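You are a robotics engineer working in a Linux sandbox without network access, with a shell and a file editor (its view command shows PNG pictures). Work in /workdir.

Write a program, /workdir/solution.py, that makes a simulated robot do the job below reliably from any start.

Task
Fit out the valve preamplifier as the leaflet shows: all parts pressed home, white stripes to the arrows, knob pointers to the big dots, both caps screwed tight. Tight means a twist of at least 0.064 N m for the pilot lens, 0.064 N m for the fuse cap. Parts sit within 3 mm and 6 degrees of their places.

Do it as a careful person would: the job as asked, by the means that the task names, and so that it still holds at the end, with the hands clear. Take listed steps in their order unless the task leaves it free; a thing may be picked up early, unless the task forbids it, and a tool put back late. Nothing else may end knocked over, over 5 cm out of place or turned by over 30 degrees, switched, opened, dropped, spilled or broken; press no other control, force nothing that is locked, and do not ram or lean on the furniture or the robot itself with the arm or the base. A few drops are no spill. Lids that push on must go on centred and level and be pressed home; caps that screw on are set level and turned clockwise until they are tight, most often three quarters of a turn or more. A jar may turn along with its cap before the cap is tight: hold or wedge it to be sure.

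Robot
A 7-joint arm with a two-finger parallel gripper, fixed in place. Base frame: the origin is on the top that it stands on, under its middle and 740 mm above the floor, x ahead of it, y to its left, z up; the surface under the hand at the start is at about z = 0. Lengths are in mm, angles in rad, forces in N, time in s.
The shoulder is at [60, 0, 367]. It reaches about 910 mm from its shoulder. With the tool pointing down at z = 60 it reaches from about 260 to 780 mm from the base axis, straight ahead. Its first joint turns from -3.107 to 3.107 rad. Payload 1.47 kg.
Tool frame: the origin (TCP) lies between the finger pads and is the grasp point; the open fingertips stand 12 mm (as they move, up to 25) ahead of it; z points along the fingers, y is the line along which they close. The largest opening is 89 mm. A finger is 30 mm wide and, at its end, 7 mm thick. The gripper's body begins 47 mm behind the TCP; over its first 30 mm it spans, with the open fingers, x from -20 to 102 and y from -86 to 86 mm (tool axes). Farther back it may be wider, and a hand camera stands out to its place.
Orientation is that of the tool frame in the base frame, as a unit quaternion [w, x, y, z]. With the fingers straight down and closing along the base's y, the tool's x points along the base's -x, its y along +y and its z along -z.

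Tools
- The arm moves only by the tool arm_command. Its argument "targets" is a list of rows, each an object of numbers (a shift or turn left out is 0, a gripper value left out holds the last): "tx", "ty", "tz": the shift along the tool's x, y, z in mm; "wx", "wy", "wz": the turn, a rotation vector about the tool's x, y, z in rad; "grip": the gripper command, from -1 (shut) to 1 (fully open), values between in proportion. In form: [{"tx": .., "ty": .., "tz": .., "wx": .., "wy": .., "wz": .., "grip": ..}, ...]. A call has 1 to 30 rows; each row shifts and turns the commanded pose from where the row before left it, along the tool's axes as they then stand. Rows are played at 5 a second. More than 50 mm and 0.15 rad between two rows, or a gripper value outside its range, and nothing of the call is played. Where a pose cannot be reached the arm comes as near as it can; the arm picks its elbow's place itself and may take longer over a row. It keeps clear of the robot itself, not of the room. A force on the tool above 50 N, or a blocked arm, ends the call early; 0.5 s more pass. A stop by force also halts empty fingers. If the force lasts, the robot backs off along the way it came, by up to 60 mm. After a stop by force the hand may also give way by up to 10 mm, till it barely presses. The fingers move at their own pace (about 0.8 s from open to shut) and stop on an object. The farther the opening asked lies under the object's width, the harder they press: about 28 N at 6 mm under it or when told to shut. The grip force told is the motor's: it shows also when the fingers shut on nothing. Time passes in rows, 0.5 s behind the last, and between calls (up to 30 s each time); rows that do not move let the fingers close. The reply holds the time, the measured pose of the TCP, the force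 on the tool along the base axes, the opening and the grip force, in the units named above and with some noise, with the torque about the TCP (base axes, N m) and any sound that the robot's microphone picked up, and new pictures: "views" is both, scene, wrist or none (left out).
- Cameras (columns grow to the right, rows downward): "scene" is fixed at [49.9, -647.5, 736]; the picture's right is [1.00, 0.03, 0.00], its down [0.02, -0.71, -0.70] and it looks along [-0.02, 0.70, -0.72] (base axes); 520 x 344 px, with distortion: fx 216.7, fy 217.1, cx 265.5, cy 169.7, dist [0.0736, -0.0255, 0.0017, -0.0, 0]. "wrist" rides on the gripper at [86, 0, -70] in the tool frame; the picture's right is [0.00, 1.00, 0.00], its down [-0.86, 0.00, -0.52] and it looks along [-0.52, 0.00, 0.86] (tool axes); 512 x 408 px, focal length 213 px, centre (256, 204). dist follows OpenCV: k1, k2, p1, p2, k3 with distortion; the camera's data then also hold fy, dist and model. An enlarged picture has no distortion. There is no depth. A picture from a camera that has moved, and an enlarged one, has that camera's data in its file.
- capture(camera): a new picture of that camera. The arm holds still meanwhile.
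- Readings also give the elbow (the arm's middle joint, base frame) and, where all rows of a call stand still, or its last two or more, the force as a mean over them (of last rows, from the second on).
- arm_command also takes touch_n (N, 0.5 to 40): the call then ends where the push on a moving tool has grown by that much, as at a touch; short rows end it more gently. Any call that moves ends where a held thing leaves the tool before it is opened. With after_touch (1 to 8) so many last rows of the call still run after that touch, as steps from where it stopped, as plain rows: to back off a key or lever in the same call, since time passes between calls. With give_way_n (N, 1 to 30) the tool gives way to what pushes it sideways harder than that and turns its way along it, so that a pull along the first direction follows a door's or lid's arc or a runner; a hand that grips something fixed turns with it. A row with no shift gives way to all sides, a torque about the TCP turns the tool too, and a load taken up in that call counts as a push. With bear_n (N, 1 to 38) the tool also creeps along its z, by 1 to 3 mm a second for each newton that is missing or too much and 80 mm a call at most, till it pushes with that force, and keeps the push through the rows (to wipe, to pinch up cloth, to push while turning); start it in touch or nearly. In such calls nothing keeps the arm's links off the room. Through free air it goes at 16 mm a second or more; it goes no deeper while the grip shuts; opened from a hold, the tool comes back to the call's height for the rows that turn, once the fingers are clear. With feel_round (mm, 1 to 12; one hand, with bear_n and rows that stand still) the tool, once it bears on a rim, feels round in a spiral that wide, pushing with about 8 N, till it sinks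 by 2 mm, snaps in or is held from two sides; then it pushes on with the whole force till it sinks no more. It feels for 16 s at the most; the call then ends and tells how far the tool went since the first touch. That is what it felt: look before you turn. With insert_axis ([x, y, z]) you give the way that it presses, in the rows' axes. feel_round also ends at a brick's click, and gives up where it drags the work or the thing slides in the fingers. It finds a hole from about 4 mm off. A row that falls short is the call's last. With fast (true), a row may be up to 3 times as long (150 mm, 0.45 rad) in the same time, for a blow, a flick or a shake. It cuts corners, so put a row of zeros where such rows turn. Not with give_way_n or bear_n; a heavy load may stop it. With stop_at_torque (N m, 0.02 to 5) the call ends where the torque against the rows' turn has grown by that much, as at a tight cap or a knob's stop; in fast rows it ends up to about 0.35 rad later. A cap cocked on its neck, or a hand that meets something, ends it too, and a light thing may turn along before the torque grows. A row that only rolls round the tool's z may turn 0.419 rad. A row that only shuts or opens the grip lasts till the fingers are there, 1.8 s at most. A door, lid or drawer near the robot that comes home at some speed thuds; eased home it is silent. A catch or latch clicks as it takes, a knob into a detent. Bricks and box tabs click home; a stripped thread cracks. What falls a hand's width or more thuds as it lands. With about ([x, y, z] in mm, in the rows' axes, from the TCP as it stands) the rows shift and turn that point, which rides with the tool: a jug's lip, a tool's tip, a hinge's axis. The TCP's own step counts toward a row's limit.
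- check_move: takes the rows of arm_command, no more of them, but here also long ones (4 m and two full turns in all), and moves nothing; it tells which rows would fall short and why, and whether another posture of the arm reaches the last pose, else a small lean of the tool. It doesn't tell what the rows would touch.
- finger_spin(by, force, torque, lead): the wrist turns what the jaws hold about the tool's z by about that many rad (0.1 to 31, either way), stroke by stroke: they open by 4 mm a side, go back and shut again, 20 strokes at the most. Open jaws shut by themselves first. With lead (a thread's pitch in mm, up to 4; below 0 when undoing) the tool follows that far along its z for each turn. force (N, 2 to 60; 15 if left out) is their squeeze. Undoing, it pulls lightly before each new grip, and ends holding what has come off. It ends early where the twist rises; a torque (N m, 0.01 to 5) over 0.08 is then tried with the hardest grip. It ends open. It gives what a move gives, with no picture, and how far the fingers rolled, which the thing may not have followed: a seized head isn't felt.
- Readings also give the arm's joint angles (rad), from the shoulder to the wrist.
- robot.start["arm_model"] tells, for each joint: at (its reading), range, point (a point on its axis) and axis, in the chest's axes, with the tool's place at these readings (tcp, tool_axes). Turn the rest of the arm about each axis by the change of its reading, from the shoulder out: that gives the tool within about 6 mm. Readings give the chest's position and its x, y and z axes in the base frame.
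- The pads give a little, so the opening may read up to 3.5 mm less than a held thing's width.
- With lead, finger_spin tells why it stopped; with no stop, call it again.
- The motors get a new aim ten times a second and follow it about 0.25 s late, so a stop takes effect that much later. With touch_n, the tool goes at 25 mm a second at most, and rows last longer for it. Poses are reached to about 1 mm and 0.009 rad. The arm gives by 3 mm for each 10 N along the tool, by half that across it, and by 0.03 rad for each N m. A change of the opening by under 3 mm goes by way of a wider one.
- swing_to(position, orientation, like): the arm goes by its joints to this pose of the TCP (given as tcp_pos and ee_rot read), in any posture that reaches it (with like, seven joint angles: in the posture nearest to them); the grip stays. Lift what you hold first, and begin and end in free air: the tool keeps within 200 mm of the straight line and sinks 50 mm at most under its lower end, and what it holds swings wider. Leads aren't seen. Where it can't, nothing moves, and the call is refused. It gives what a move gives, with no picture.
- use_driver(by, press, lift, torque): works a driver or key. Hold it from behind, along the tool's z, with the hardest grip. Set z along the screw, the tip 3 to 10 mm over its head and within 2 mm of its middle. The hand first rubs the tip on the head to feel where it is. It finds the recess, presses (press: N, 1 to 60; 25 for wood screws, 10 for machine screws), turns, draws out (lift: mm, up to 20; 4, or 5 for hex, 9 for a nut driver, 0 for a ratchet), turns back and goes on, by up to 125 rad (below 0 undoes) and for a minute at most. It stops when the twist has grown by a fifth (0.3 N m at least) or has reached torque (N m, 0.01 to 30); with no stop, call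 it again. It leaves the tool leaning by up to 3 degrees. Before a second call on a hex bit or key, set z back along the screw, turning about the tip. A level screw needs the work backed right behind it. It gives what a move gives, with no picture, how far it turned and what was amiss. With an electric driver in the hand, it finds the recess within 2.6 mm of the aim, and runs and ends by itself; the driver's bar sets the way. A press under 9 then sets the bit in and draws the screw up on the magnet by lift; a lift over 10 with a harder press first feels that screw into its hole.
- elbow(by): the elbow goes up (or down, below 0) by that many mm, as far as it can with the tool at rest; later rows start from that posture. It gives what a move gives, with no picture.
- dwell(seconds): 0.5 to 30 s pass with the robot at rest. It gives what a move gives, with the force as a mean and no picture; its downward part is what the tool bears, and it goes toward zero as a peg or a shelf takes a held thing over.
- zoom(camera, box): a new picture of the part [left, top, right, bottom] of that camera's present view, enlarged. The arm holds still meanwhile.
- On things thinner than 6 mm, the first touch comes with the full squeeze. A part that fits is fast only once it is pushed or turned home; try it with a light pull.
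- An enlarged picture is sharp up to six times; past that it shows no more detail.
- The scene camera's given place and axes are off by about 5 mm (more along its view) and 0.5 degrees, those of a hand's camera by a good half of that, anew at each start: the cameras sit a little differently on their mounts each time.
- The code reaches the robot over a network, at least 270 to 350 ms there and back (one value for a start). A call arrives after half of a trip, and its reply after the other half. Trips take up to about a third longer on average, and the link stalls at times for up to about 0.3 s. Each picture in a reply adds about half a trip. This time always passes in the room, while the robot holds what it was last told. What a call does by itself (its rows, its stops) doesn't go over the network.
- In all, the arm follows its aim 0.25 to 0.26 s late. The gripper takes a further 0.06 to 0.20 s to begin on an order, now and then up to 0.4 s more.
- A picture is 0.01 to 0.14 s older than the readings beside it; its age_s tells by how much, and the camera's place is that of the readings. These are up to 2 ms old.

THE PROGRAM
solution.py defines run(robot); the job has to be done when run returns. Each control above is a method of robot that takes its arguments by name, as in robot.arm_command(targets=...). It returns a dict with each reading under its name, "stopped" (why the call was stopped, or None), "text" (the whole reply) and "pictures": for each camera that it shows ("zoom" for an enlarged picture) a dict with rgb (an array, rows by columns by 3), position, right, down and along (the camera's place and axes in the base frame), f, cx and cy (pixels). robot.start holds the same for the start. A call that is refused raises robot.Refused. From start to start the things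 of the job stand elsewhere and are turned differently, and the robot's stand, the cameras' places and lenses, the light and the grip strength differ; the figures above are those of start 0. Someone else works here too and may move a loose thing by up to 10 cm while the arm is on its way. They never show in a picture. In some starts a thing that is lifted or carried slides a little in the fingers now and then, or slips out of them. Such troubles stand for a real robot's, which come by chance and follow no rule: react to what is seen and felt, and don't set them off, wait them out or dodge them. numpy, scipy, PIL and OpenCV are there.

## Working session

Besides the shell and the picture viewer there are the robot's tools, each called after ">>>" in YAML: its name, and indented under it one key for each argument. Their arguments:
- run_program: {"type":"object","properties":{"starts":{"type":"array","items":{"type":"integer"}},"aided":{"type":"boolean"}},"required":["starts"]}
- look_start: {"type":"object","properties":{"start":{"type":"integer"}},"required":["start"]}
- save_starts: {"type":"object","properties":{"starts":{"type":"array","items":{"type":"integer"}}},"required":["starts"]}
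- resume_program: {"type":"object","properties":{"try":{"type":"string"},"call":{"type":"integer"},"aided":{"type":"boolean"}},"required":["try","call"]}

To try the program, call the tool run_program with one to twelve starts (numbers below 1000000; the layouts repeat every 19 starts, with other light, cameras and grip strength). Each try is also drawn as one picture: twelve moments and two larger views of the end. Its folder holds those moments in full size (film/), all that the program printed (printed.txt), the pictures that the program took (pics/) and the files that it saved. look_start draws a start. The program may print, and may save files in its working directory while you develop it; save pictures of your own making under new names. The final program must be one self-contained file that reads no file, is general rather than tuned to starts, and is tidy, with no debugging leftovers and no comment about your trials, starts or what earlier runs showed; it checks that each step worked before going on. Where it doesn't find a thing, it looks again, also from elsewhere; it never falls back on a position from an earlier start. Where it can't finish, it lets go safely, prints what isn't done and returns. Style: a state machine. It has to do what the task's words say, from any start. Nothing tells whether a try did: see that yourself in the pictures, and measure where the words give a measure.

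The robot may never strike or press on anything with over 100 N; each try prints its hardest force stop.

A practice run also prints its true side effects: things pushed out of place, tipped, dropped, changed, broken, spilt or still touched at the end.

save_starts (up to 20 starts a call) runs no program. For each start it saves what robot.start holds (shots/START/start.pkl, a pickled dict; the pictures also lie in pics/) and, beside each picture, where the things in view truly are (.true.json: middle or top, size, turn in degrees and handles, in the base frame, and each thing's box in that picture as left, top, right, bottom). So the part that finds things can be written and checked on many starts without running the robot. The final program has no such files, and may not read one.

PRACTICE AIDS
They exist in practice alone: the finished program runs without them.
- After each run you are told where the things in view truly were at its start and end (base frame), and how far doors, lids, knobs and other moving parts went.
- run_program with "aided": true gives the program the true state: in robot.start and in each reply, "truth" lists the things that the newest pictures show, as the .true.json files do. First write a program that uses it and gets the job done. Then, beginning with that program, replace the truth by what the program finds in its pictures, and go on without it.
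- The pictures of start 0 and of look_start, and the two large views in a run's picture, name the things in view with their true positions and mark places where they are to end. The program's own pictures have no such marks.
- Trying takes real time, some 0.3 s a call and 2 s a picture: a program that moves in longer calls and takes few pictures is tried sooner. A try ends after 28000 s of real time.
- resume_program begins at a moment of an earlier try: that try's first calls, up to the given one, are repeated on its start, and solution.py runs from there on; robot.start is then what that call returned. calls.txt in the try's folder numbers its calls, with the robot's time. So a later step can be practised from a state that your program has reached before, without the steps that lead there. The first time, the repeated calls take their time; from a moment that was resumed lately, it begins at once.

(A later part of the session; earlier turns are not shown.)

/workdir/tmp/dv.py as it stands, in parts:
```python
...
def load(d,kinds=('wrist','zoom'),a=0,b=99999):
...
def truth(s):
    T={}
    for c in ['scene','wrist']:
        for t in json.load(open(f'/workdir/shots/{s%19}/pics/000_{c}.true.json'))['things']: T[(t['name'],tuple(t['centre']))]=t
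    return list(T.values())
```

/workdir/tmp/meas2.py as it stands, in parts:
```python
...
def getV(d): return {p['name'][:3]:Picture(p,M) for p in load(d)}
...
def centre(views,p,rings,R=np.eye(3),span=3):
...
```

```bash
cd /workdir && cat tmp/dv.py tmp/explib.py tmp/m.py tmp/build.sh tmp/mk.sh tmp/e1.py tmp/meas2.py tmp/ortho.py
```

```text
import cv2,glob,json,numpy as np,os
def load(d,kinds=('wrist','zoom'),a=0,b=99999):
    out=[]
    for f in sorted(glob.glob(d+'/pics/*.json'),key=lambda f:int(os.path.basename(f).split('_')[0])):
        n=os.path.basename(f)[:-5]
        if 'true' in n: continue
        i,k=n.split('_')
        if k in kinds and a<=int(i)<=b:
            p=json.load(open(f)); p['rgb']=cv2.imread(f[:-5]+'.png')[:,:,::-1].copy(); p['name']=n; out.append(p)
    return out
def proj(p,P):
    A=np.array([p['right'],p['down'],p['along']]); v=(P-np.array(p['position']))@A.T
    z=np.maximum(v[...,2],1e-3)
    return np.stack([p['f']*v[...,0]/z+p['cx']-.5,p['f']*v[...,1]/z+p['cy']-.5],-1)
def ray(p,uv):
    A=np.array([p['right'],p['down'],p['along']]); uv=np.array(uv,float)
    return np.stack([(uv[...,0]+.5-p['cx'])/p['f'],(uv[...,1]+.5-p['cy'])/p['f'],np.ones(uv.shape[:-1])],-1)@A
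def hit(p,uv,z):
    d=ray(p,uv); c=np.array(p['position']); return c+d*((z-c[2])/d[...,2])[...,None]
def truth(s):
    T={}
    for c in ['scene','wrist']:
        for t in json.load(open(f'/workdir/shots/{s%19}/pics/000_{c}.true.json'))['things']: T[(t['name'],tuple(t['centre']))]=t
    return list(T.values())
import numpy as np
from scipy.spatial.transform import Rotation as Rot
def q2R(q): return Rot.from_quat([q[1],q[2],q[3],q[0]]).as_matrix()
def R2q(R):
    q=Rot.from_matrix(R).as_quat(); return [float(q[3]),float(q[0]),float(q[1]),float(q[2])]
def rv(v): return Rot.from_rotvec(v).as_matrix()
def down(yaw,pitch=0.0):
    # camera looks toward heading yaw; pitch>0 leans the fingers toward the heading
    return rv([0,0,yaw])@rv([0,-pitch,0])@np.diag([-1.,1,-1])
class B:
    def __init__(s,robot):
        s.r=robot; s.last=robot.start
    def pose(s): return np.array(s.last['tcp_pos'],float), q2R(s.last['ee_rot'])
    def rows(s,p1,R1,step=50,astep=0.15,grip=None):
        p0,R0=s.pose(); w=Rot.from_matrix(R0.T@R1).as_rotvec()
        n=int(max(1,np.ceil(np.linalg.norm(p1-p0)/(step*0.98)),np.ceil(np.linalg.norm(w)/(astep*0.98))))
        out=[]
        for i in range(n):
            Ri=R0@rv(w*i/n); t=Ri.T@(p1-p0)/n
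            d=dict(tx=float(t[0]),ty=float(t[1]),tz=float(t[2]),wx=float(w[0]/n),wy=float(w[1]/n),wz=float(w[2]/n))
            if grip is not None: d['grip']=grip
            out.append(d)
        return out
    def go(s,p,R,step=50,astep=0.15,grip=None,**k):
        rows=s.rows(np.array(p,float),R,step,astep,grip)
        for i in range(0,len(rows),30):
            s.last=s.r.arm_command(targets=rows[i:i+30],**k)
        return s.last
    def swing(s,p,R,**k):
        s.last=s.r.swing_to(position=[float(x) for x in p],orientation=R2q(R),**k); return s.last
    def cmd(s,rows,**k):
        s.last=s.r.arm_command(targets=rows,**k); return s.last
    def campose(s,target,dist,yaw,elev,up=0.0):
        # camera at dist from target, line of sight elev rad from straight down; target is up rad above picture centre
        R=down(yaw,elev-0.543+up)
        los=rv([0,0,yaw])@np.array([np.sin(elev),0,-np.cos(elev)])
        return np.array(target)-los*dist-R@np.array([86,0,-70.]),R
    def zoom_at(s,P,half):
        p,R=s.pose(); c=p+R@np.array([86,0,-70.]); A=np.array([[0,1,0],[-.8564,0,-.5164],[-.5164,0,.8564]])@R.T
        v=A@(np.array(P)-c); u=256+213.1*v[0]/v[2]; w=204+213.1*v[1]/v[2]; h=max(34,213.1*half/v[2]); hw=h*512/408
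        u=np.clip(u,hw,512-hw); w=np.clip(w,h,408-h)
        return s.r.zoom(camera='wrist',box=[int(u-hw),int(w-h),int(u+hw),int(w+h)])
import cv2,glob,numpy as np,sys
# m.py dir cols first last [scale]
d=sys.argv[1]; cols=int(sys.argv[2]); a=int(sys.argv[3]); b=int(sys.argv[4]); sc=float(sys.argv[5]) if len(sys.argv)>5 else 1
f=[x for x in sorted(glob.glob(d+'/pics/*.png')) if a<=int(x.split('/')[-1].split('_')[0])<=b]
ims=[]
for x in f:
    i=cv2.imread(x); o=np.zeros((408,512,3),np.uint8); k=min(1,512/i.shape[1],408/i.shape[0]); i=cv2.resize(i,None,fx=k,fy=k) if k<1 else i
    o[:i.shape[0],:i.shape[1]]=i[:408,:512]; o=cv2.resize(o,None,fx=sc,fy=sc,interpolation=cv2.INTER_AREA); cv2.putText(o,x.split('/')[-1][:-4],(3,14),0,0.5,(0,255,255),1); ims.append(o)
while len(ims)%cols: ims.append(ims[0]*0)
cv2.imwrite('tmp/a.png',np.vstack([np.hstack(ims[i:i+cols]) for i in range(0,len(ims),cols)])); print(len(f))
cd /workdir; cat src/*.py > tmp/sol.py
cat tmp/explib.py $1 > solution.py
def run(robot):
    b=B(robot); r=np.radians
    def travel(p,R,z=280):
        p=np.array(p,float); p0,R0=b.pose(); yaw=np.degrees(np.arctan2(-R[1,0],-R[0,0]))
        h0=np.degrees(np.arctan2(-R0[1,0],-R0[0,0])); a0=np.degrees(np.arctan2(p0[1],p0[0]-60)); a1=np.degrees(np.arctan2(p[1],p[0]-60))
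        hm=((h0-a0)%360+(yaw-a1)%360+a0+a1)/2
        m=(p0+p)/2; m[2]=max(m[2],z); b.go(m,down(r(hm))); b.go(p,R)
        if 'out of reach' in b.last['text']: print('short',p,yaw)
    def look(P,dist,yaw,elev,up=0.2):
        travel(*b.campose(P,dist,r(yaw),r(elev),up))
    def show(tag=''):
        L=b.last; print(tag,L['t'],L['tcp_pos'],L['ee_rot'],L['ft_force'],L['moment'],L['width'],L['grip_force'],L['stopped'],[l for l in L['text'].split('\n')[8:] if not l.startswith(('chest','elbow','joint'))])
    for P,vs in (([265,-160,16],((230,50),(160,40))),([263,-310,12],((270,50),(150,40))),([200,-288,14],((290,50),(130,45)))):
        for yaw,el in vs:
            look(P,260,yaw,el,0.1); b.zoom_at(P,25)
    travel([620,76,130],down(r(-19)))
    show('hover')
    for d in (0.3,0.3,0.3,0.3,-0.3,-0.3,-0.3,-0.3,1,1,-1,-1,0):
        b.cmd([dict(tx=d)]); print(d,b.last['tcp_pos'],b.last['ee_rot'])
    b.go([619.7,76,90],down(r(-19)),grip=0.15); show('open')
    b.zoom_at([620,76,40],50)
    b.go([619.7,76,68],down(r(-19))); show('down')
    b.cmd([dict(grip=-1)]); show('shut')
    b.go([619.7,76,230],down(r(-19))); show('up')
    p,R=b.pose(); b.zoom_at(p+R@[0,0,40],45); robot.capture(camera='wrist')
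    S=np.array([360,-182,69.5]); R=down(r(-90))
    travel(S+[0,0,110],R,230); b.go(S+[0,0,72],R); show('over'); b.go(S+[0,0,72],R); show('over')
    b.zoom_at(S+[0,0,15],40)
    for i in range(12):
        b.cmd([dict(tz=1),dict(tz=1)],touch_n=25); show('in')
    b.zoom_at(S+[0,0,15],40)
    b.cmd([dict(tz=-1)]*8); show('pull')
    b.cmd([dict(grip=0.1)]); b.go(S+[0,0,200],R); show('left'); b.zoom_at(S+[0,0,25],60)
import sys; sys.path.insert(0,'tmp')
from dv import load
from sol import *
import pickle
M=Mount(); M.error=vec(1.03,.63,-8.18,.0001,-.0008,.0022)
def getV(d): return {p['name'][:3]:Picture(p,M) for p in load(d)}
def ringmap(views,pose,rmax,zlo,zhi,front=False,k=5):
    rs=np.arange(1,rmax,1/k); zs=np.arange(zhi,zlo,-1/k); tot=0
    for v in views:
        tn=v.tones(); e=heading_of(pose.into(v.camera.p))
        th=e+(np.linspace(-1.5,1.5,30) if front else np.linspace(0,6.28,40))
        P=pose.out(rs[None,:,None,None]*level(th)+zs[:,None,None,None]*Z); T=level(th+np.pi/2)@pose.R.T
        u,n=edge_normals(v,P,T+0*P); g=norm(pick(tn,u+n*.7)-pick(tn,u-n*.7)); g2=norm(pick(tn,u+n[...,::-1]*vec(.7,-.7))-pick(tn,u-n[...,::-1]*vec(.7,-.7)))
        tot=tot+np.mean(np.minimum(np.maximum(g-g2,0),0.25)**.5,-1)
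    tot/=len(views)
    mx=ndimage.maximum_filter(tot,7); idx=np.argwhere((tot==mx)); idx=sorted(idx,key=lambda i:-tot[tuple(i)])[:8]
    return [(round(rs[j],1),round(zs[i],1),round(float(tot[i,j]),2)) for i,j in idx]
def side(v,pose,rmax,zlo,zhi,k=6):
    e=unit(pose.into(v.camera.p)*vec(1,1,0)); s=np.cross(Z,e)
    R,H=np.meshgrid(np.arange(-rmax,rmax,1/k),np.arange(zhi,zlo,-1/k))
    im=pick(v.rgb,v.project(pose.out(R[...,None]*s+H[...,None]*Z)))[:,:,::-1]
    im=np.ascontiguousarray((255*(im/255.)**.6).astype(np.uint8))
    for z in range(0,int(zhi),10): cv2.line(im,(0,int((zhi-z)*k)),(12,int((zhi-z)*k)),(0,255,255)); cv2.putText(im,str(z),(13,int((zhi-z)*k)+4),0,.35,(0,255,255))
    for r in range(-20,21,5): cv2.line(im,(int((r+rmax)*k),0),(int((r+rmax)*k),8),(0,255,255))
    return im
def centre(views,p,rings,R=np.eye(3),span=3):
    best=None; th=np.linspace(0,6.28,60); TN=[v.tones() for v in views]; p=np.array(p,float)
    for sp in (span,span/6):
        G=np.array(list(product(np.linspace(-sp,sp,19),repeat=2))); G=p+np.c_[G,0*G[:,0]]; tot=0
        for v,tn in zip(views,TN):
            for r,z in rings:
                P=G[:,None]+(r*level(th)+z*Z)@R.T; u,n=edge_normals(v,P,level(th+np.pi/2)@R.T+0*P)
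                tot=tot+np.mean(np.minimum(norm(pick(tn,u+n)-pick(tn,u-n)),.4),-1)
        p=G[np.argmax(tot)]
    return p
if __name__=='__main__':
    np.set_printoptions(precision=2,suppress=True,legacy='1.25')
    V=getV('runs/009_start3'); ims=[]
    for name,vs,p,rings,top in (('out',['032','036'],[621,75,0],[(17,70)],70),('short',['040','044'],[692,94,0],[(16,33),(16,14)],77),('knob',['052','056'],[359,-23,0],[(14.5,2),(10.5,20)],20),('shield',['079','075'],[358,-334,0],[(19.5,86),(8.5,86)],86),('fuse',['060','064'],[274,33,0],[(3,32)],32)):
        vs=[V[i] for i in vs]; p=centre(vs,p,rings); pose=Pose(p); print(name,p)
        print(' full',ringmap(vs,pose,23,-2,top+4)); print(' front',ringmap(vs,pose,23,-2,top+4,True))
        ims.append(side(vs[0],pose,24,-20,110))
    C=upright([488-.55,-177-.45,0],np.pi)
    for name,vs,p,rings in (('shaft',['005','013','027','020'],[27,-67,0],[(2.5,72)]),('lamp',['007','014','021','029'],[-135,-67,0],[(8,70)]),('fuseh',['004','012','026','048'],[135,-67,0],[(7,80)]),('sock',['005','013','027','020'],[0,5,0],[(17.4,69.5)])):
        vs=[V[i] for i in vs]; pose=Pose(C.out(p)); print(name,ringmap(vs,pose,20,50,90))
    for i,uv,z in (('090',(182,68),20),('090',(143,122),20),('090',(258,112),24),('090',(228,151),25),('090',(150,68),30)): print(V[i].at_height(vec(*uv),z))
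    for v,a in ((V['068'],0),(V['071'],0)):
        pose=Pose([502,-334,18.5],axes_from(level(np.radians(-23.)),Z)); pose=pose.shifted(-pose.R[:,2]*53); ims.append(side(v,pose,24,-20,110))
    cv2.imwrite('tmp/a.png',np.hstack(ims))
import sys; sys.path.insert(0,'tmp')
from dv import *
def ortho(d,z=0):
    V=load(d,('wrist',))
    xs=np.arange(-300,1000,2.); ys=np.arange(-800,1000,2.)
    X,Y=np.meshgrid(xs,ys,indexing='ij'); P=np.stack([X,Y,X*0+z],-1)
    best=np.zeros(X.shape); out=np.zeros(X.shape+(3,),np.uint8)
    for p in V:
        uv=proj(p,P).astype(np.float32); ok=(uv[...,0]>0)&(uv[...,0]<511)&(uv[...,1]>0)&(uv[...,1]<235)
        dd=P-np.array(p['position']); w=ok*(-dd[...,2]/np.linalg.norm(dd,axis=-1))
        im=cv2.remap(p['rgb'],uv[...,0],uv[...,1],1); m=w>best; out[m]=im[m]; best=np.maximum(best,w)
    out=np.ascontiguousarray(out[:,:,::-1])
    for k in range(-200,1000,200): cv2.line(out,(0,(k+300)//2),(899,(k+300)//2),(90,90,0),1)
    for k in range(-600,1000,200): cv2.line(out,((k+800)//2,0),((k+800)//2,649),(90,90,0) if k else (0,200,200),1)
    cv2.line(out,(0,150),(899,150),(0,200,200),1)
    return out
i=[ortho('runs/'+d) for d in ['007_start0','008_start2','008_start8','008_start9']]
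cv2.imwrite('tmp/a.png',np.vstack([np.hstack(i[:2]),np.hstack(i[2:])]))
```

View /workdir/start0/pics/000_scene.png

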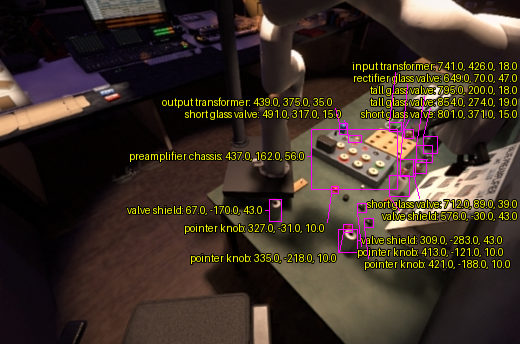

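View /workdir/start0/pics/000_wrist.png

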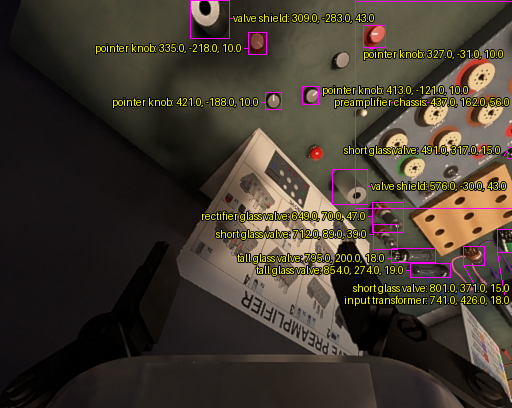

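```bash
cd /workdir && python3 tmp/m.py runs/007_start0 3 1 40 1 && python3 -c "
import cv2,glob,numpy as np
f=sorted(glob.glob('runs/007_start0/pics/*wrist.png'))
print(f)
ims=[cv2.imread(x)[:260] for x in f[1:17]]
ims+= [ims[0]*0]*2
cv2.imwrite('tmp/a.png',np.vstack([np.hstack(ims[i:i+3]) for i in range(0,18,3)]))
"
```

```text
15
['runs/007_start0/pics/000_wrist.png', 'runs/007_start0/pics/004_wrist.png', 'runs/007_start0/pics/006_wrist.png', 'runs/007_start0/pics/008_wrist.png', 'runs/007_start0/pics/011_wrist.png', 'runs/007_start0/pics/013_wrist.png', 'runs/007_start0/pics/016_wrist.png', 'runs/007_start0/pics/018_wrist.png', 'runs/007_start0/pics/021_wrist.png', 'runs/007_start0/pics/025_wrist.png', 'runs/007_start0/pics/027_wrist.png', 'runs/007_start0/pics/030_wrist.png', 'runs/007_start0/pics/032_wrist.png', 'runs/007_start0/pics/034_wrist.png', 'runs/007_start0/pics/037_wrist.png', 'runs/007_start0/pics/039_wrist.png', 'runs/007_start0/pics/042_wrist.png']
```

View /workdir/tmp/a.png

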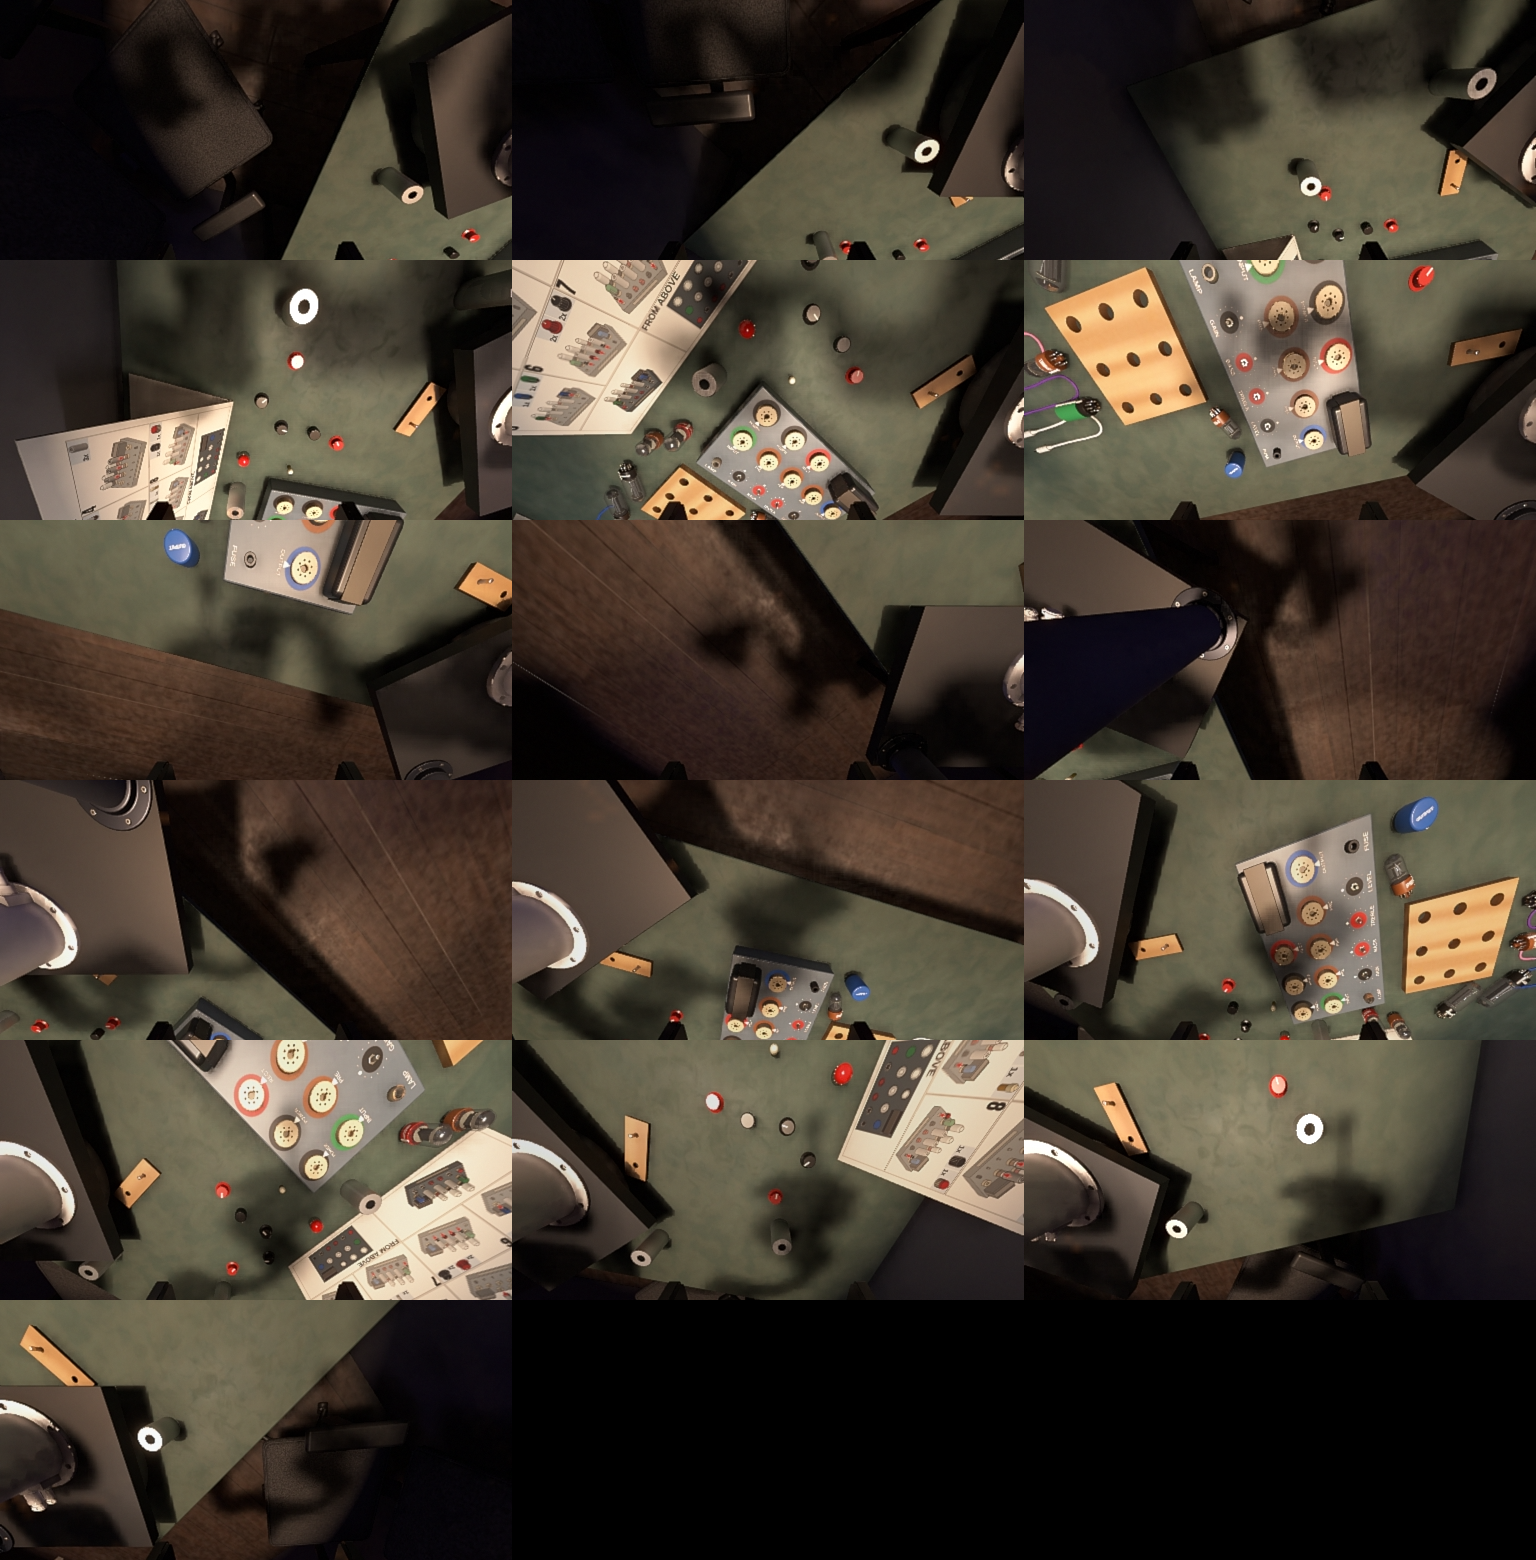

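```bash
cd /workdir && python3 tmp/m.py runs/009_start3 5 28 95 0.7 && cp tmp/a.png tmp/b.png && python3 tmp/m.py runs/010_start3 4 1 95 0.8; cat runs/010_start3/printed.txt | cut -c1-200 | tail -40
```

```text
18
12
short [ 168.59267802 -201.70909206  153.31206354] -69.99999999999999
hover 43.5 [619.5, 77.3, 129.5] [0.001, 0.164, 0.986, -0.001] [0.1, -1.0, 1.2] [0.03, 0.04, 0.0] 88.8 0.0 None []
0.3 [619.4, 77.4, 129.4] [0.002, 0.165, 0.986, 0.001]
0.3 [618.5, 77.9, 129.3] [0.002, 0.165, 0.986, 0.001]
0.3 [618.6, 77.9, 129.4] [0.002, 0.165, 0.986, 0.001]
0.3 [618.6, 77.9, 129.4] [0.002, 0.165, 0.986, 0.001]
-0.3 [618.6, 77.9, 129.4] [0.002, 0.165, 0.986, 0.001]
-0.3 [618.5, 76.4, 130.5] [0.002, 0.165, 0.986, 0.001]
-0.3 [618.5, 76.6, 130.4] [0.002, 0.165, 0.986, 0.001]
-0.3 [618.5, 76.6, 130.4] [0.002, 0.165, 0.986, 0.001]
1 [618.5, 76.6, 130.4] [0.002, 0.165, 0.986, 0.001]
1 [617.4, 77.7, 130.3] [0.002, 0.165, 0.986, 0.001]
-1 [618.5, 76.9, 130.4] [0.002, 0.165, 0.986, 0.001]
-1 [619.5, 76.5, 130.3] [0.002, 0.165, 0.986, 0.001]
0 [619.4, 76.5, 130.2] [0.002, 0.165, 0.986, 0.001]
open 59.6 [619.5, 76.3, 89.6] [-0.003, 0.165, 0.986, 0.0] [0.0, -0.3, 0.0] [0.0, 0.0, 0.0] 50.6 0.0 None []
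down 61.5 [619.9, 75.3, 68.1] [0.002, 0.165, 0.986, 0.001] [-0.2, 0.3, -0.6] [0.0, 0.0, -0.01] 50.6 0.1 None []
shut 63.8 [619.8, 75.1, 68.1] [0.003, 0.165, 0.986, 0.001] [0.1, 0.5, 0.7] [0.04, 0.04, 0.0] 34.8 27.9 None []
up 65.6 [619.8, 76.1, 230.5] [-0.001, 0.165, 0.986, 0.0] [0.4, 0.6, -0.8] [-0.01, -0.02, 0.03] 34.8 27.4 None []
over 72.1 [359.8, -181.8, 142.0] [-0.001, 0.707, 0.707, 0.0] [0.0, 0.2, -2.5] [0.01, 0.01, -0.01] 34.8 27.1 None []
over 73.2 [360.5, -181.7, 141.6] [-0.001, 0.707, 0.707, 0.0] [0.5, -0.8, -1.5] [0.02, 0.01, 0.0] 34.8 27.9 None []
in 75.1 [361.3, -182.1, 139.1] [-0.001, 0.707, 0.707, 0.0] [0.8, 0.3, -1.7] [0.03, 0.03, 0.03] 34.8 27.6 None []
in 76.4 [360.7, -182.8, 137.4] [-0.001, 0.708, 0.706, 0.0] [-0.7, 0.3, -2.3] [-0.01, 0.0, 0.0] 34.8 27.6 None []
in 77.7 [360.5, -182.6, 135.6] [-0.002, 0.707, 0.707, 0.001] [0.4, 0.9, -1.3] [0.04, 0.0, 0.02] 34.8 27.9 None []
in 79.1 [360.4, -182.7, 133.0] [-0.001, 0.707, 0.707, 0.003] [-2.0, 1.1, -0.8] [0.09, 0.07, -0.01] 34.8 27.4 None []
in 80.3 [360.7, -182.6, 131.5] [-0.002, 0.708, 0.706, 0.002] [-1.8, 0.9, 0.1] [0.09, 0.1, 0.01] 34.8 27.6 None []
in 81.8 [360.5, -182.3, 129.6] [0.0, 0.708, 0.706, 0.002] [-1.4, 1.3, -0.9] [0.03, 0.05, 0.02] 34.8 27.9 None []
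in 83.2 [360.5, -182.3, 127.0] [-0.001, 0.708, 0.706, 0.002] [-2.3, -0.7, -2.1] [-0.01, 0.16, 0.02] 34.8 27.4 None []
in 84.5 [360.6, -182.3, 125.3] [-0.001, 0.708, 0.706, 0.001] [-2.7, 0.4, 0.2] [-0.02, 0.18, 0.03] 34.8 27.7 None []
in 85.7 [360.0, -182.0, 124.2] [0.001, 0.708, 0.706, 0.002] [-6.3, 2.6, 7.2] [-0.03, 0.01, -0.05] 34.8 27.4 None ['heard: snap']
in 87.0 [360.0, -182.0, 124.2] [-0.001, 0.708, 0.706, 0.002] [-6.2, 5.3, 9.2] [0.0, 0.13, 0.0] 34.8 27.8 None []
in 88.4 [360.1, -182.1, 124.1] [-0.002, 0.708, 0.706, 0.003] [-11.6, 7.3, 19.9] [0.11, 0.26, -0.05] 34.8 27.4 None []
in 89.7 [360.1, -182.4, 123.4] [-0.004, 0.708, 0.706, 0.002] [-11.7, 7.0, 22.8] [0.14, 0.29, -0.01] 34.8 27.9 None []
pull 92.8 [359.9, -182.2, 123.3] [-0.002, 0.708, 0.706, 0.002] [-1.7, -2.0, -6.3] [0.05, 0.14, -0.05] 34.8 27.5 None []
left 96.6 [359.8, -182.0, 269.4] [0.002, 0.707, 0.707, 0.001] [0.0, 0.8, -0.4] [0.0, -0.01, 0.0] 48.8 0.0 None []
```

View /workdir/tmp/b.png

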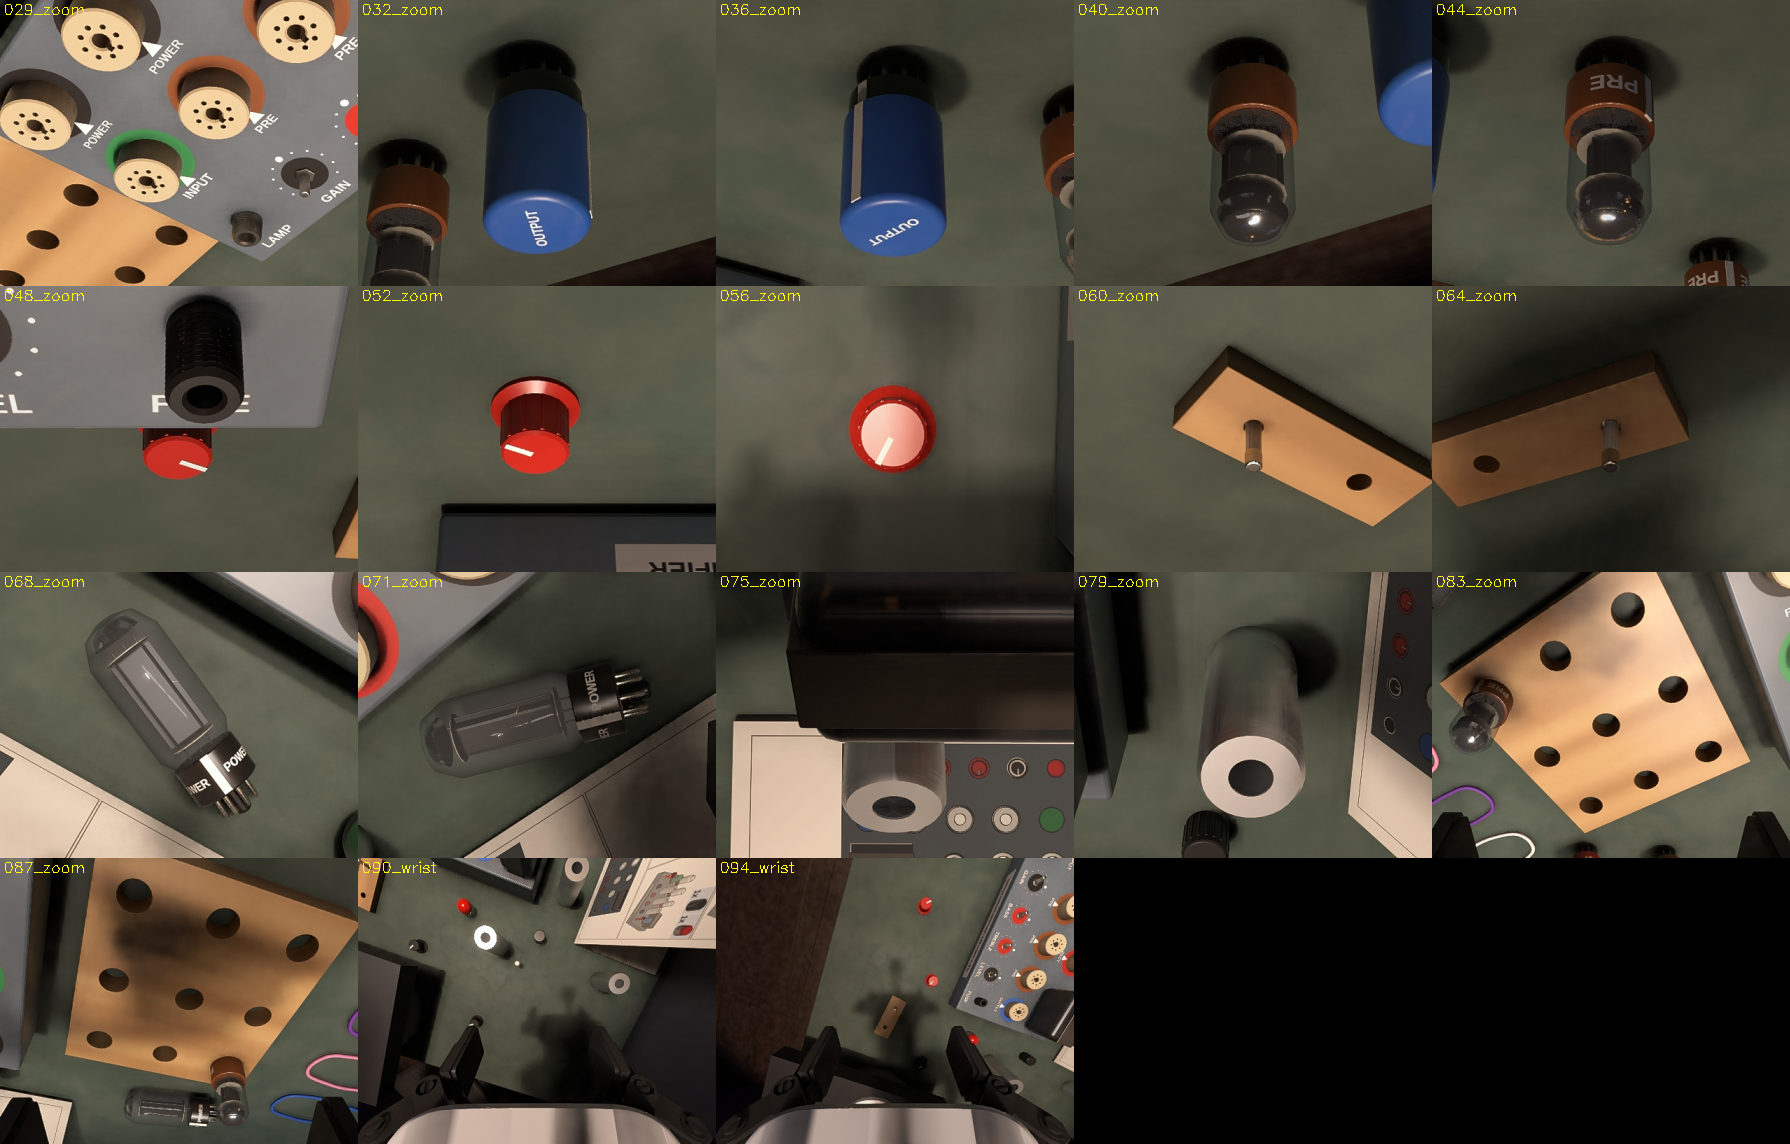

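View /workdir/tmp/a.png

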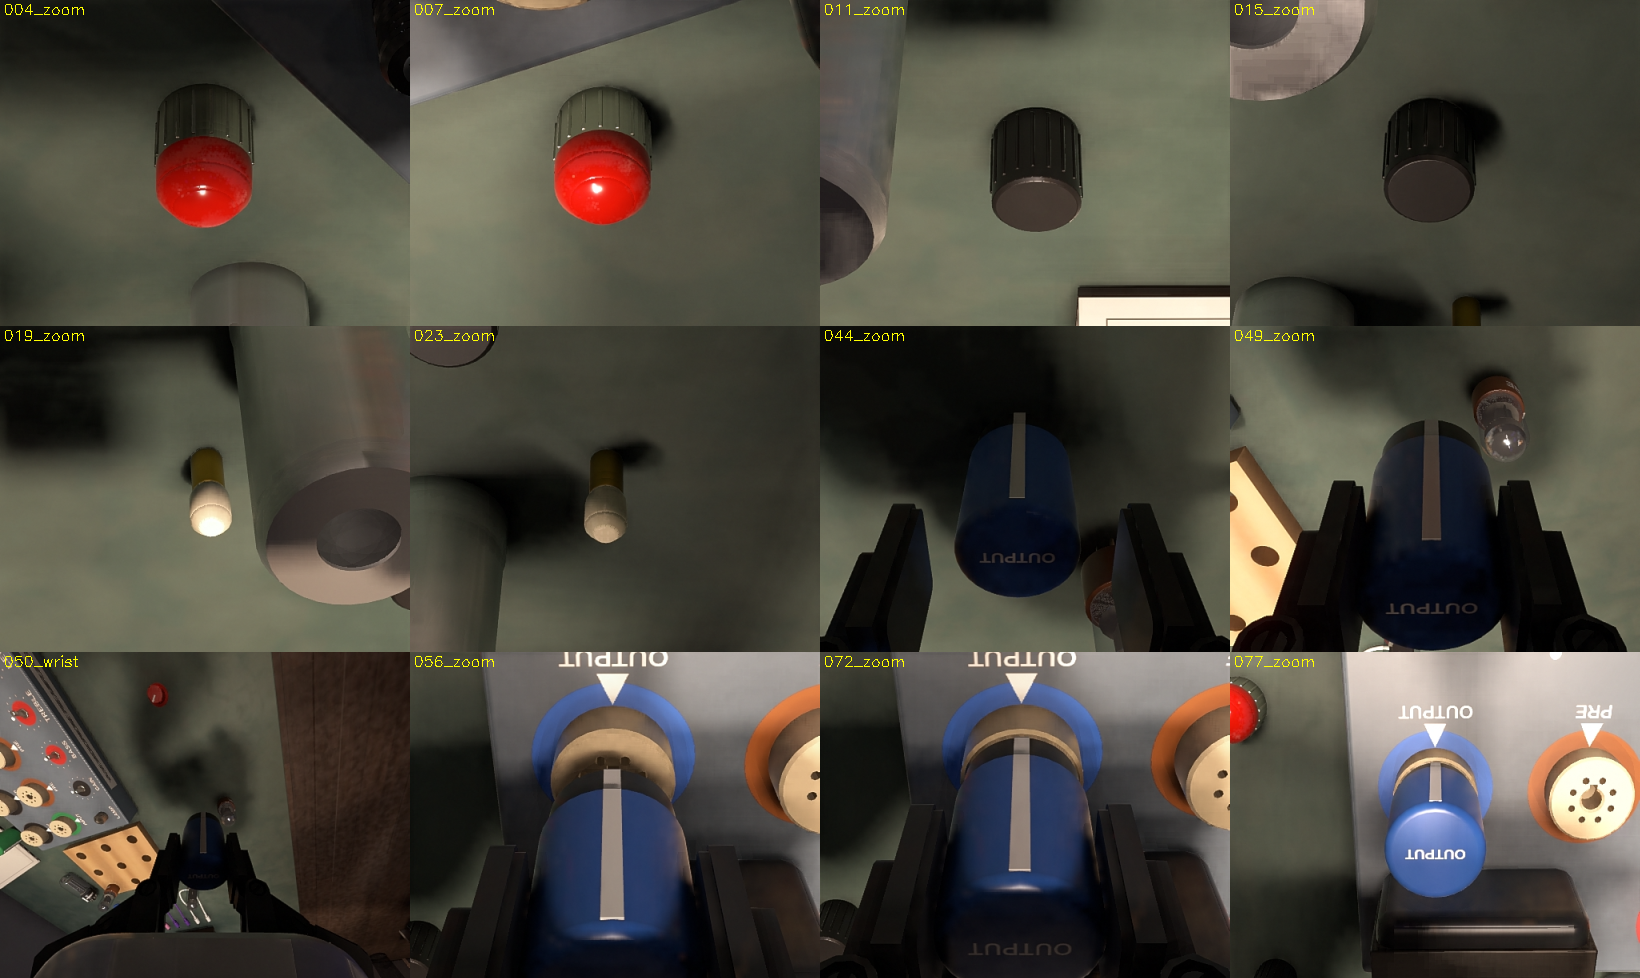

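```bash
cd /workdir && python3 -c "
import sys; sys.path.insert(0,'tmp')
from dv import *
for t in truth(3): print({k:v for k,v in t.items() if k!='box'})
"; cat tmp/meas4.py | head -40; cat runs/010_start3/calls.txt | tail -5 | cut -c1-300; ls runs/010_start3 runs/010_start3/film
```

```text
{'name': 'preamplifier chassis', 'centre': [488.0, -177.0, 56.0], 'size': [330.0, 200.0, 111.0], 'yaw': 180.0, 'tilt': 0, 'foot_top_z': [0.0, 111.0]}
{'name': 'cartridge fuse', 'centre': [274.0, 33.0, 16.0], 'size': [6.0, 6.0, 32.0], 'yaw': -7.0, 'tilt': 0, 'foot_top_z': [0.0, 32.0]}
{'name': 'short glass valve', 'centre': [802.0, 8.0, 39.0], 'size': [32.0, 32.0, 77.0], 'yaw': -166.0, 'tilt': 0, 'foot_top_z': [0.0, 77.0]}
{'name': 'short glass valve', 'centre': [692.0, 94.0, 39.0], 'size': [32.0, 32.0, 77.0], 'yaw': 151.0, 'tilt': 0, 'foot_top_z': [0.0, 77.0]}
{'name': 'short glass valve', 'centre': [830.0, -249.0, 45.0], 'size': [32.0, 32.0, 77.0], 'yaw': -17.0, 'tilt': 0, 'foot_top_z': [6.0, 83.0]}
{'name': 'tall glass valve', 'centre': [806.0, -339.0, 19.0], 'size': [37.0, 37.0, 106.0], 'yaw': 100.0, 'tilt': 90, 'foot_top_z': [0.0, 37.0]}
{'name': 'tall glass valve', 'centre': [502.0, -334.0, 19.0], 'size': [37.0, 37.0, 106.0], 'yaw': 67.0, 'tilt': 90, 'foot_top_z': [0.0, 37.0]}
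{'name': 'rectifier glass valve', 'centre': [877.0, -42.0, 47.0], 'size': [32.0, 32.0, 93.0], 'yaw': -114.0, 'tilt': 0, 'foot_top_z': [0.0, 93.0]}
{'name': 'input transformer', 'centre': [611.0, -337.0, 35.0], 'size': [35.0, 35.0, 70.0], 'yaw': 133.0, 'tilt': 0, 'foot_top_z': [0.0, 70.0]}
{'name': 'output transformer', 'centre': [621.0, 75.0, 35.0], 'size': [35.0, 35.0, 70.0], 'yaw': -109.0, 'tilt': 0, 'foot_top_z': [0.0, 70.0]}
{'name': 'valve shield', 'centre': [222.0, -235.0, 43.0], 'size': [40.0, 39.0, 86.0], 'yaw': -164.0, 'tilt': 0, 'foot_top_z': [0.0, 86.0]}
{'name': 'valve shield', 'centre': [358.0, -334.0, 43.0], 'size': [40.0, 39.0, 86.0], 'yaw': -142.0, 'tilt': 0, 'foot_top_z': [0.0, 86.0]}
{'name': 'valve shield', 'centre': [228.0, -465.0, 43.0], 'size': [40.0, 39.0, 86.0], 'yaw': -89.0, 'tilt': 0, 'foot_top_z': [0.0, 86.0]}
{'name': 'pointer knob', 'centre': [165.0, -77.0, 10.0], 'size': [29.0, 29.0, 20.0], 'yaw': 57.0, 'tilt': 0, 'foot_top_z': [0.0, 20.0]}
{'name': 'pointer knob', 'centre': [359.0, -23.0, 10.0], 'size': [29.0, 29.0, 20.0], 'yaw': 63.0, 'tilt': 0, 'foot_top_z': [0.0, 20.0]}
{'name': 'pointer knob', 'centre': [493.0, 49.0, 10.0], 'size': [29.0, 29.0, 20.0], 'yaw': -137.0, 'tilt': 0, 'foot_top_z': [0.0, 20.0]}
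from meas2 import *
from scipy.optimize import minimize
np.set_printoptions(precision=1,suppress=True,legacy='1.25')
W=[v for v in getV('runs/007_start3').values()]; TN=[v.tones(1.0) for v in W]
def sc(a,b,W=W,TN=TN,n=30):
    t=np.linspace(0,1,n)[:,None]; P=a+(b-a)*t; T=unit(b-a)+0*P; s=0
    for v,tn in zip(W,TN):
        u,nn=edge_normals(v,P,T); ok=v.inside(u)&((u[:,1]<235)|(v.f>220))&(v.camera.into(P)[:,2]>50)
        s+=np.sum(np.minimum(norm(pick(tn,u+nn)-pick(tn,u-nn)),.4)*ok)
    return s
def scan(name,f,A,B):
    r=sorted([(sc(*f(a,b)),a,b) for a in A for b in B],reverse=True); out=[]
    for s,a,b in r:
        if all(abs(a-o[1])+abs(b-o[2])>14 for o in out): out.append((round(s),a,b))
        if len(out)==3: break
    print(name,out)
H=range(0,130,4)
scan('front',lambda a,h:(vec(a,-100,h),vec(a,180,h)),range(100,170,2),H)
scan('right',lambda a,h:(vec(-100,a,h),vec(100,a,h)),range(-170,-70,2),H)
scan('left',lambda a,h:(vec(-50,a,h),vec(100,a,h)),range(170,260,2),H)
scan('back',lambda a,h:(vec(a,-80,h),vec(a,100,h)),range(-170,-90,2),H)
scan('leaf foot',lambda a,h:(vec(330,a,h),vec(650,a,h)),range(-420,-340,2),range(0,20,2))
scan('leaf top',lambda a,h:(vec(330,a,h),vec(650,a,h)),range(-640,-480,2),range(230,290,2))
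scan('table back',lambda a,h:(vec(-50,a,h),vec(250,a,h)),range(-700,-480,2),[0])
scan('table front',lambda a,h:(vec(250,a,h),vec(650,a,h)),range(100,300,2),[0])
scan('table end',lambda a,h:(vec(a,-500,h),vec(a,-200,h)),range(-300,0,2),[0])
V=getV('runs/009_start3')
def ortho(v,z,x0,x1,y0,y1,k):
    Xs,Ys=np.meshgrid(np.arange(x0,x1,1/k),np.arange(y0,y1,1/k),indexing='ij'); u=v.project(np.stack([Xs,Ys,Xs*0+z],-1)); return pick(v.rgb,u)[:,:,::-1].astype(float)
def grid(a,x0,x1,y0,y1,k,st):
    a=np.ascontiguousarray(a.astype(np.uint8))
    for x in range(x0,x1,st): cv2.line(a,(0,int((x-x0)*k)),(999,int((x-x0)*k)),(255,255,0)); cv2.putText(a,str(x),(2,int((x-x0)*k)-2),0,.4,(0,255,255))
    for y in range(y0,y1,st): cv2.line(a,(int((y-y0)*k),0),(int((y-y0)*k),999),(255,255,0)); cv2.putText(a,str(y),(int((y-y0)*k)+2,12),0,.4,(0,255,255))
    return a
a=grid((ortho(V['083'],20,650,890,-300,-60,2.5)+ortho(V['087'],20,650,890,-300,-60,2.5))/2,650,890,-300,-60,2.5,40)
b=grid((ortho(V['060'],12,190,310,-30,90,5)+ortho(V['064'],12,190,310,-30,90,5))/1.5,190,310,-30,90,5,20)
cv2.imwrite('tmp/a.png',np.hstack([a,b]))
58 90.1 s zoom
59 92.8 s arm_command
60 95.1 s arm_command
61 96.6 s arm_command
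62 97.1 s zoom
runs/010_start3:
calls.txt
film
film.png
pics
printed.txt
solution.py

runs/010_start3/film:
00_0s.png
01_7s.png
02_21s.png
03_27s.png
04_40s.png
05_46s.png
06_57s.png
07_64s.png
08_77s.png
09_82s.png
10_93s.png
11_97s.png
```

```bash
cd /workdir && python3 tmp/meas4.py 2>&1 | tail; python3 - <<'E'
import pickle
s=pickle.load(open('/workdir/shots/3/start.pkl','rb'))
print(s.keys()); print(s['arm_model'])
E
```

```text
front [(107, 132, 4), (104, 138, 104), (101, 136, 16)]
right [(70, -142, 8), (66, -130, 104), (62, -148, 20)]
left [(47, 216, 100), (45, 216, 0), (41, 188, 20)]
back [(25, -120, 8), (25, -124, 24), (20, -128, 36)]
leaf foot [(49, -382, 10), (30, -390, 0), (22, -390, 18)]
leaf top [(5, -558, 236), (4, -546, 250), (3, -534, 266)]
table back [(29, -588, 0), (8, -502, 0), (8, -604, 0)]
table front [(56, 214, 0), (12, 250, 0), (8, 268, 0)]
table end [(36, -108, 0), (6, -196, 0), (5, -42, 0)]
dict_keys(['stopped', 'text', 't', 'tcp_pos', 'ee_rot', 'ft_force', 'moment', 'width', 'grip_force', 'joint angles', 'elbow', 'chest position', 'chest axes', 'pictures', 'arm_model'])
{'at': [-0.58364, -0.12305, -0.00576, 2.08322, -0.00087, 1.18141, 2.55237], 'range': [[-3.05433, 3.05433], [-2.02458, 2.05949], [-3.05433, 3.05433], [-0.05236, 3.15905], [-3.05433, 3.05433], [-1.65806, 3.10669], [-3.05433, 3.05433]], 'point': [[60.0, 0.0, 0.0], [60.0, 0.0, 0.0], [30.0, 19.8, 290.8], [73.3, -9.2, 297.3], [361.2, -201.6, 238.9], [361.2, -201.6, 238.9], [424.3, -243.9, 141.9]], 'axis': [[0.0, 0.0, 1.0], [0.5511, 0.8344, 0.0], [-0.1024, 0.0676, 0.9924], [0.556, 0.8312, 0.0007], [0.7691, -0.5141, -0.3796], [0.5557, 0.8314, 0.0], [0.0, 0.0, -1.0]], 'slides': [False, False, False, False, False, False, False], 'tcp': [424.3, -243.9, -7.9], 'tool_axes': [[-1.0, 0.0, 0.0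], [0.0, 1.0, 0.0], [0.0, 0.0, -1.0]]}
```

```bash
cd /workdir && cat > tmp/meas5.py <<'E'
from meas2 import *
np.set_printoptions(precision=2,suppress=True,legacy='1.25')
V=getV('runs/010_start3')
for vs,p,rings in ((['004','007'],[265,-160,0],[(12.5,17.5),(12.2,24),(12.5,0)]),(['011','015'],[263,-310,0],[(10.4,24),(11.5,0)]),(['019','023'],[200,-288,0],[(5.5,20),(4.5,13.5),(4.5,0)])):
    print(centre([V[i] for i in vs],p,rings,span=8))
E
python3 tmp/meas5.py
```

```text
[ 266.04 -158.96    0.  ]
[ 265.67 -311.78    0.  ]
[ 201.78 -291.7     0.  ]
```

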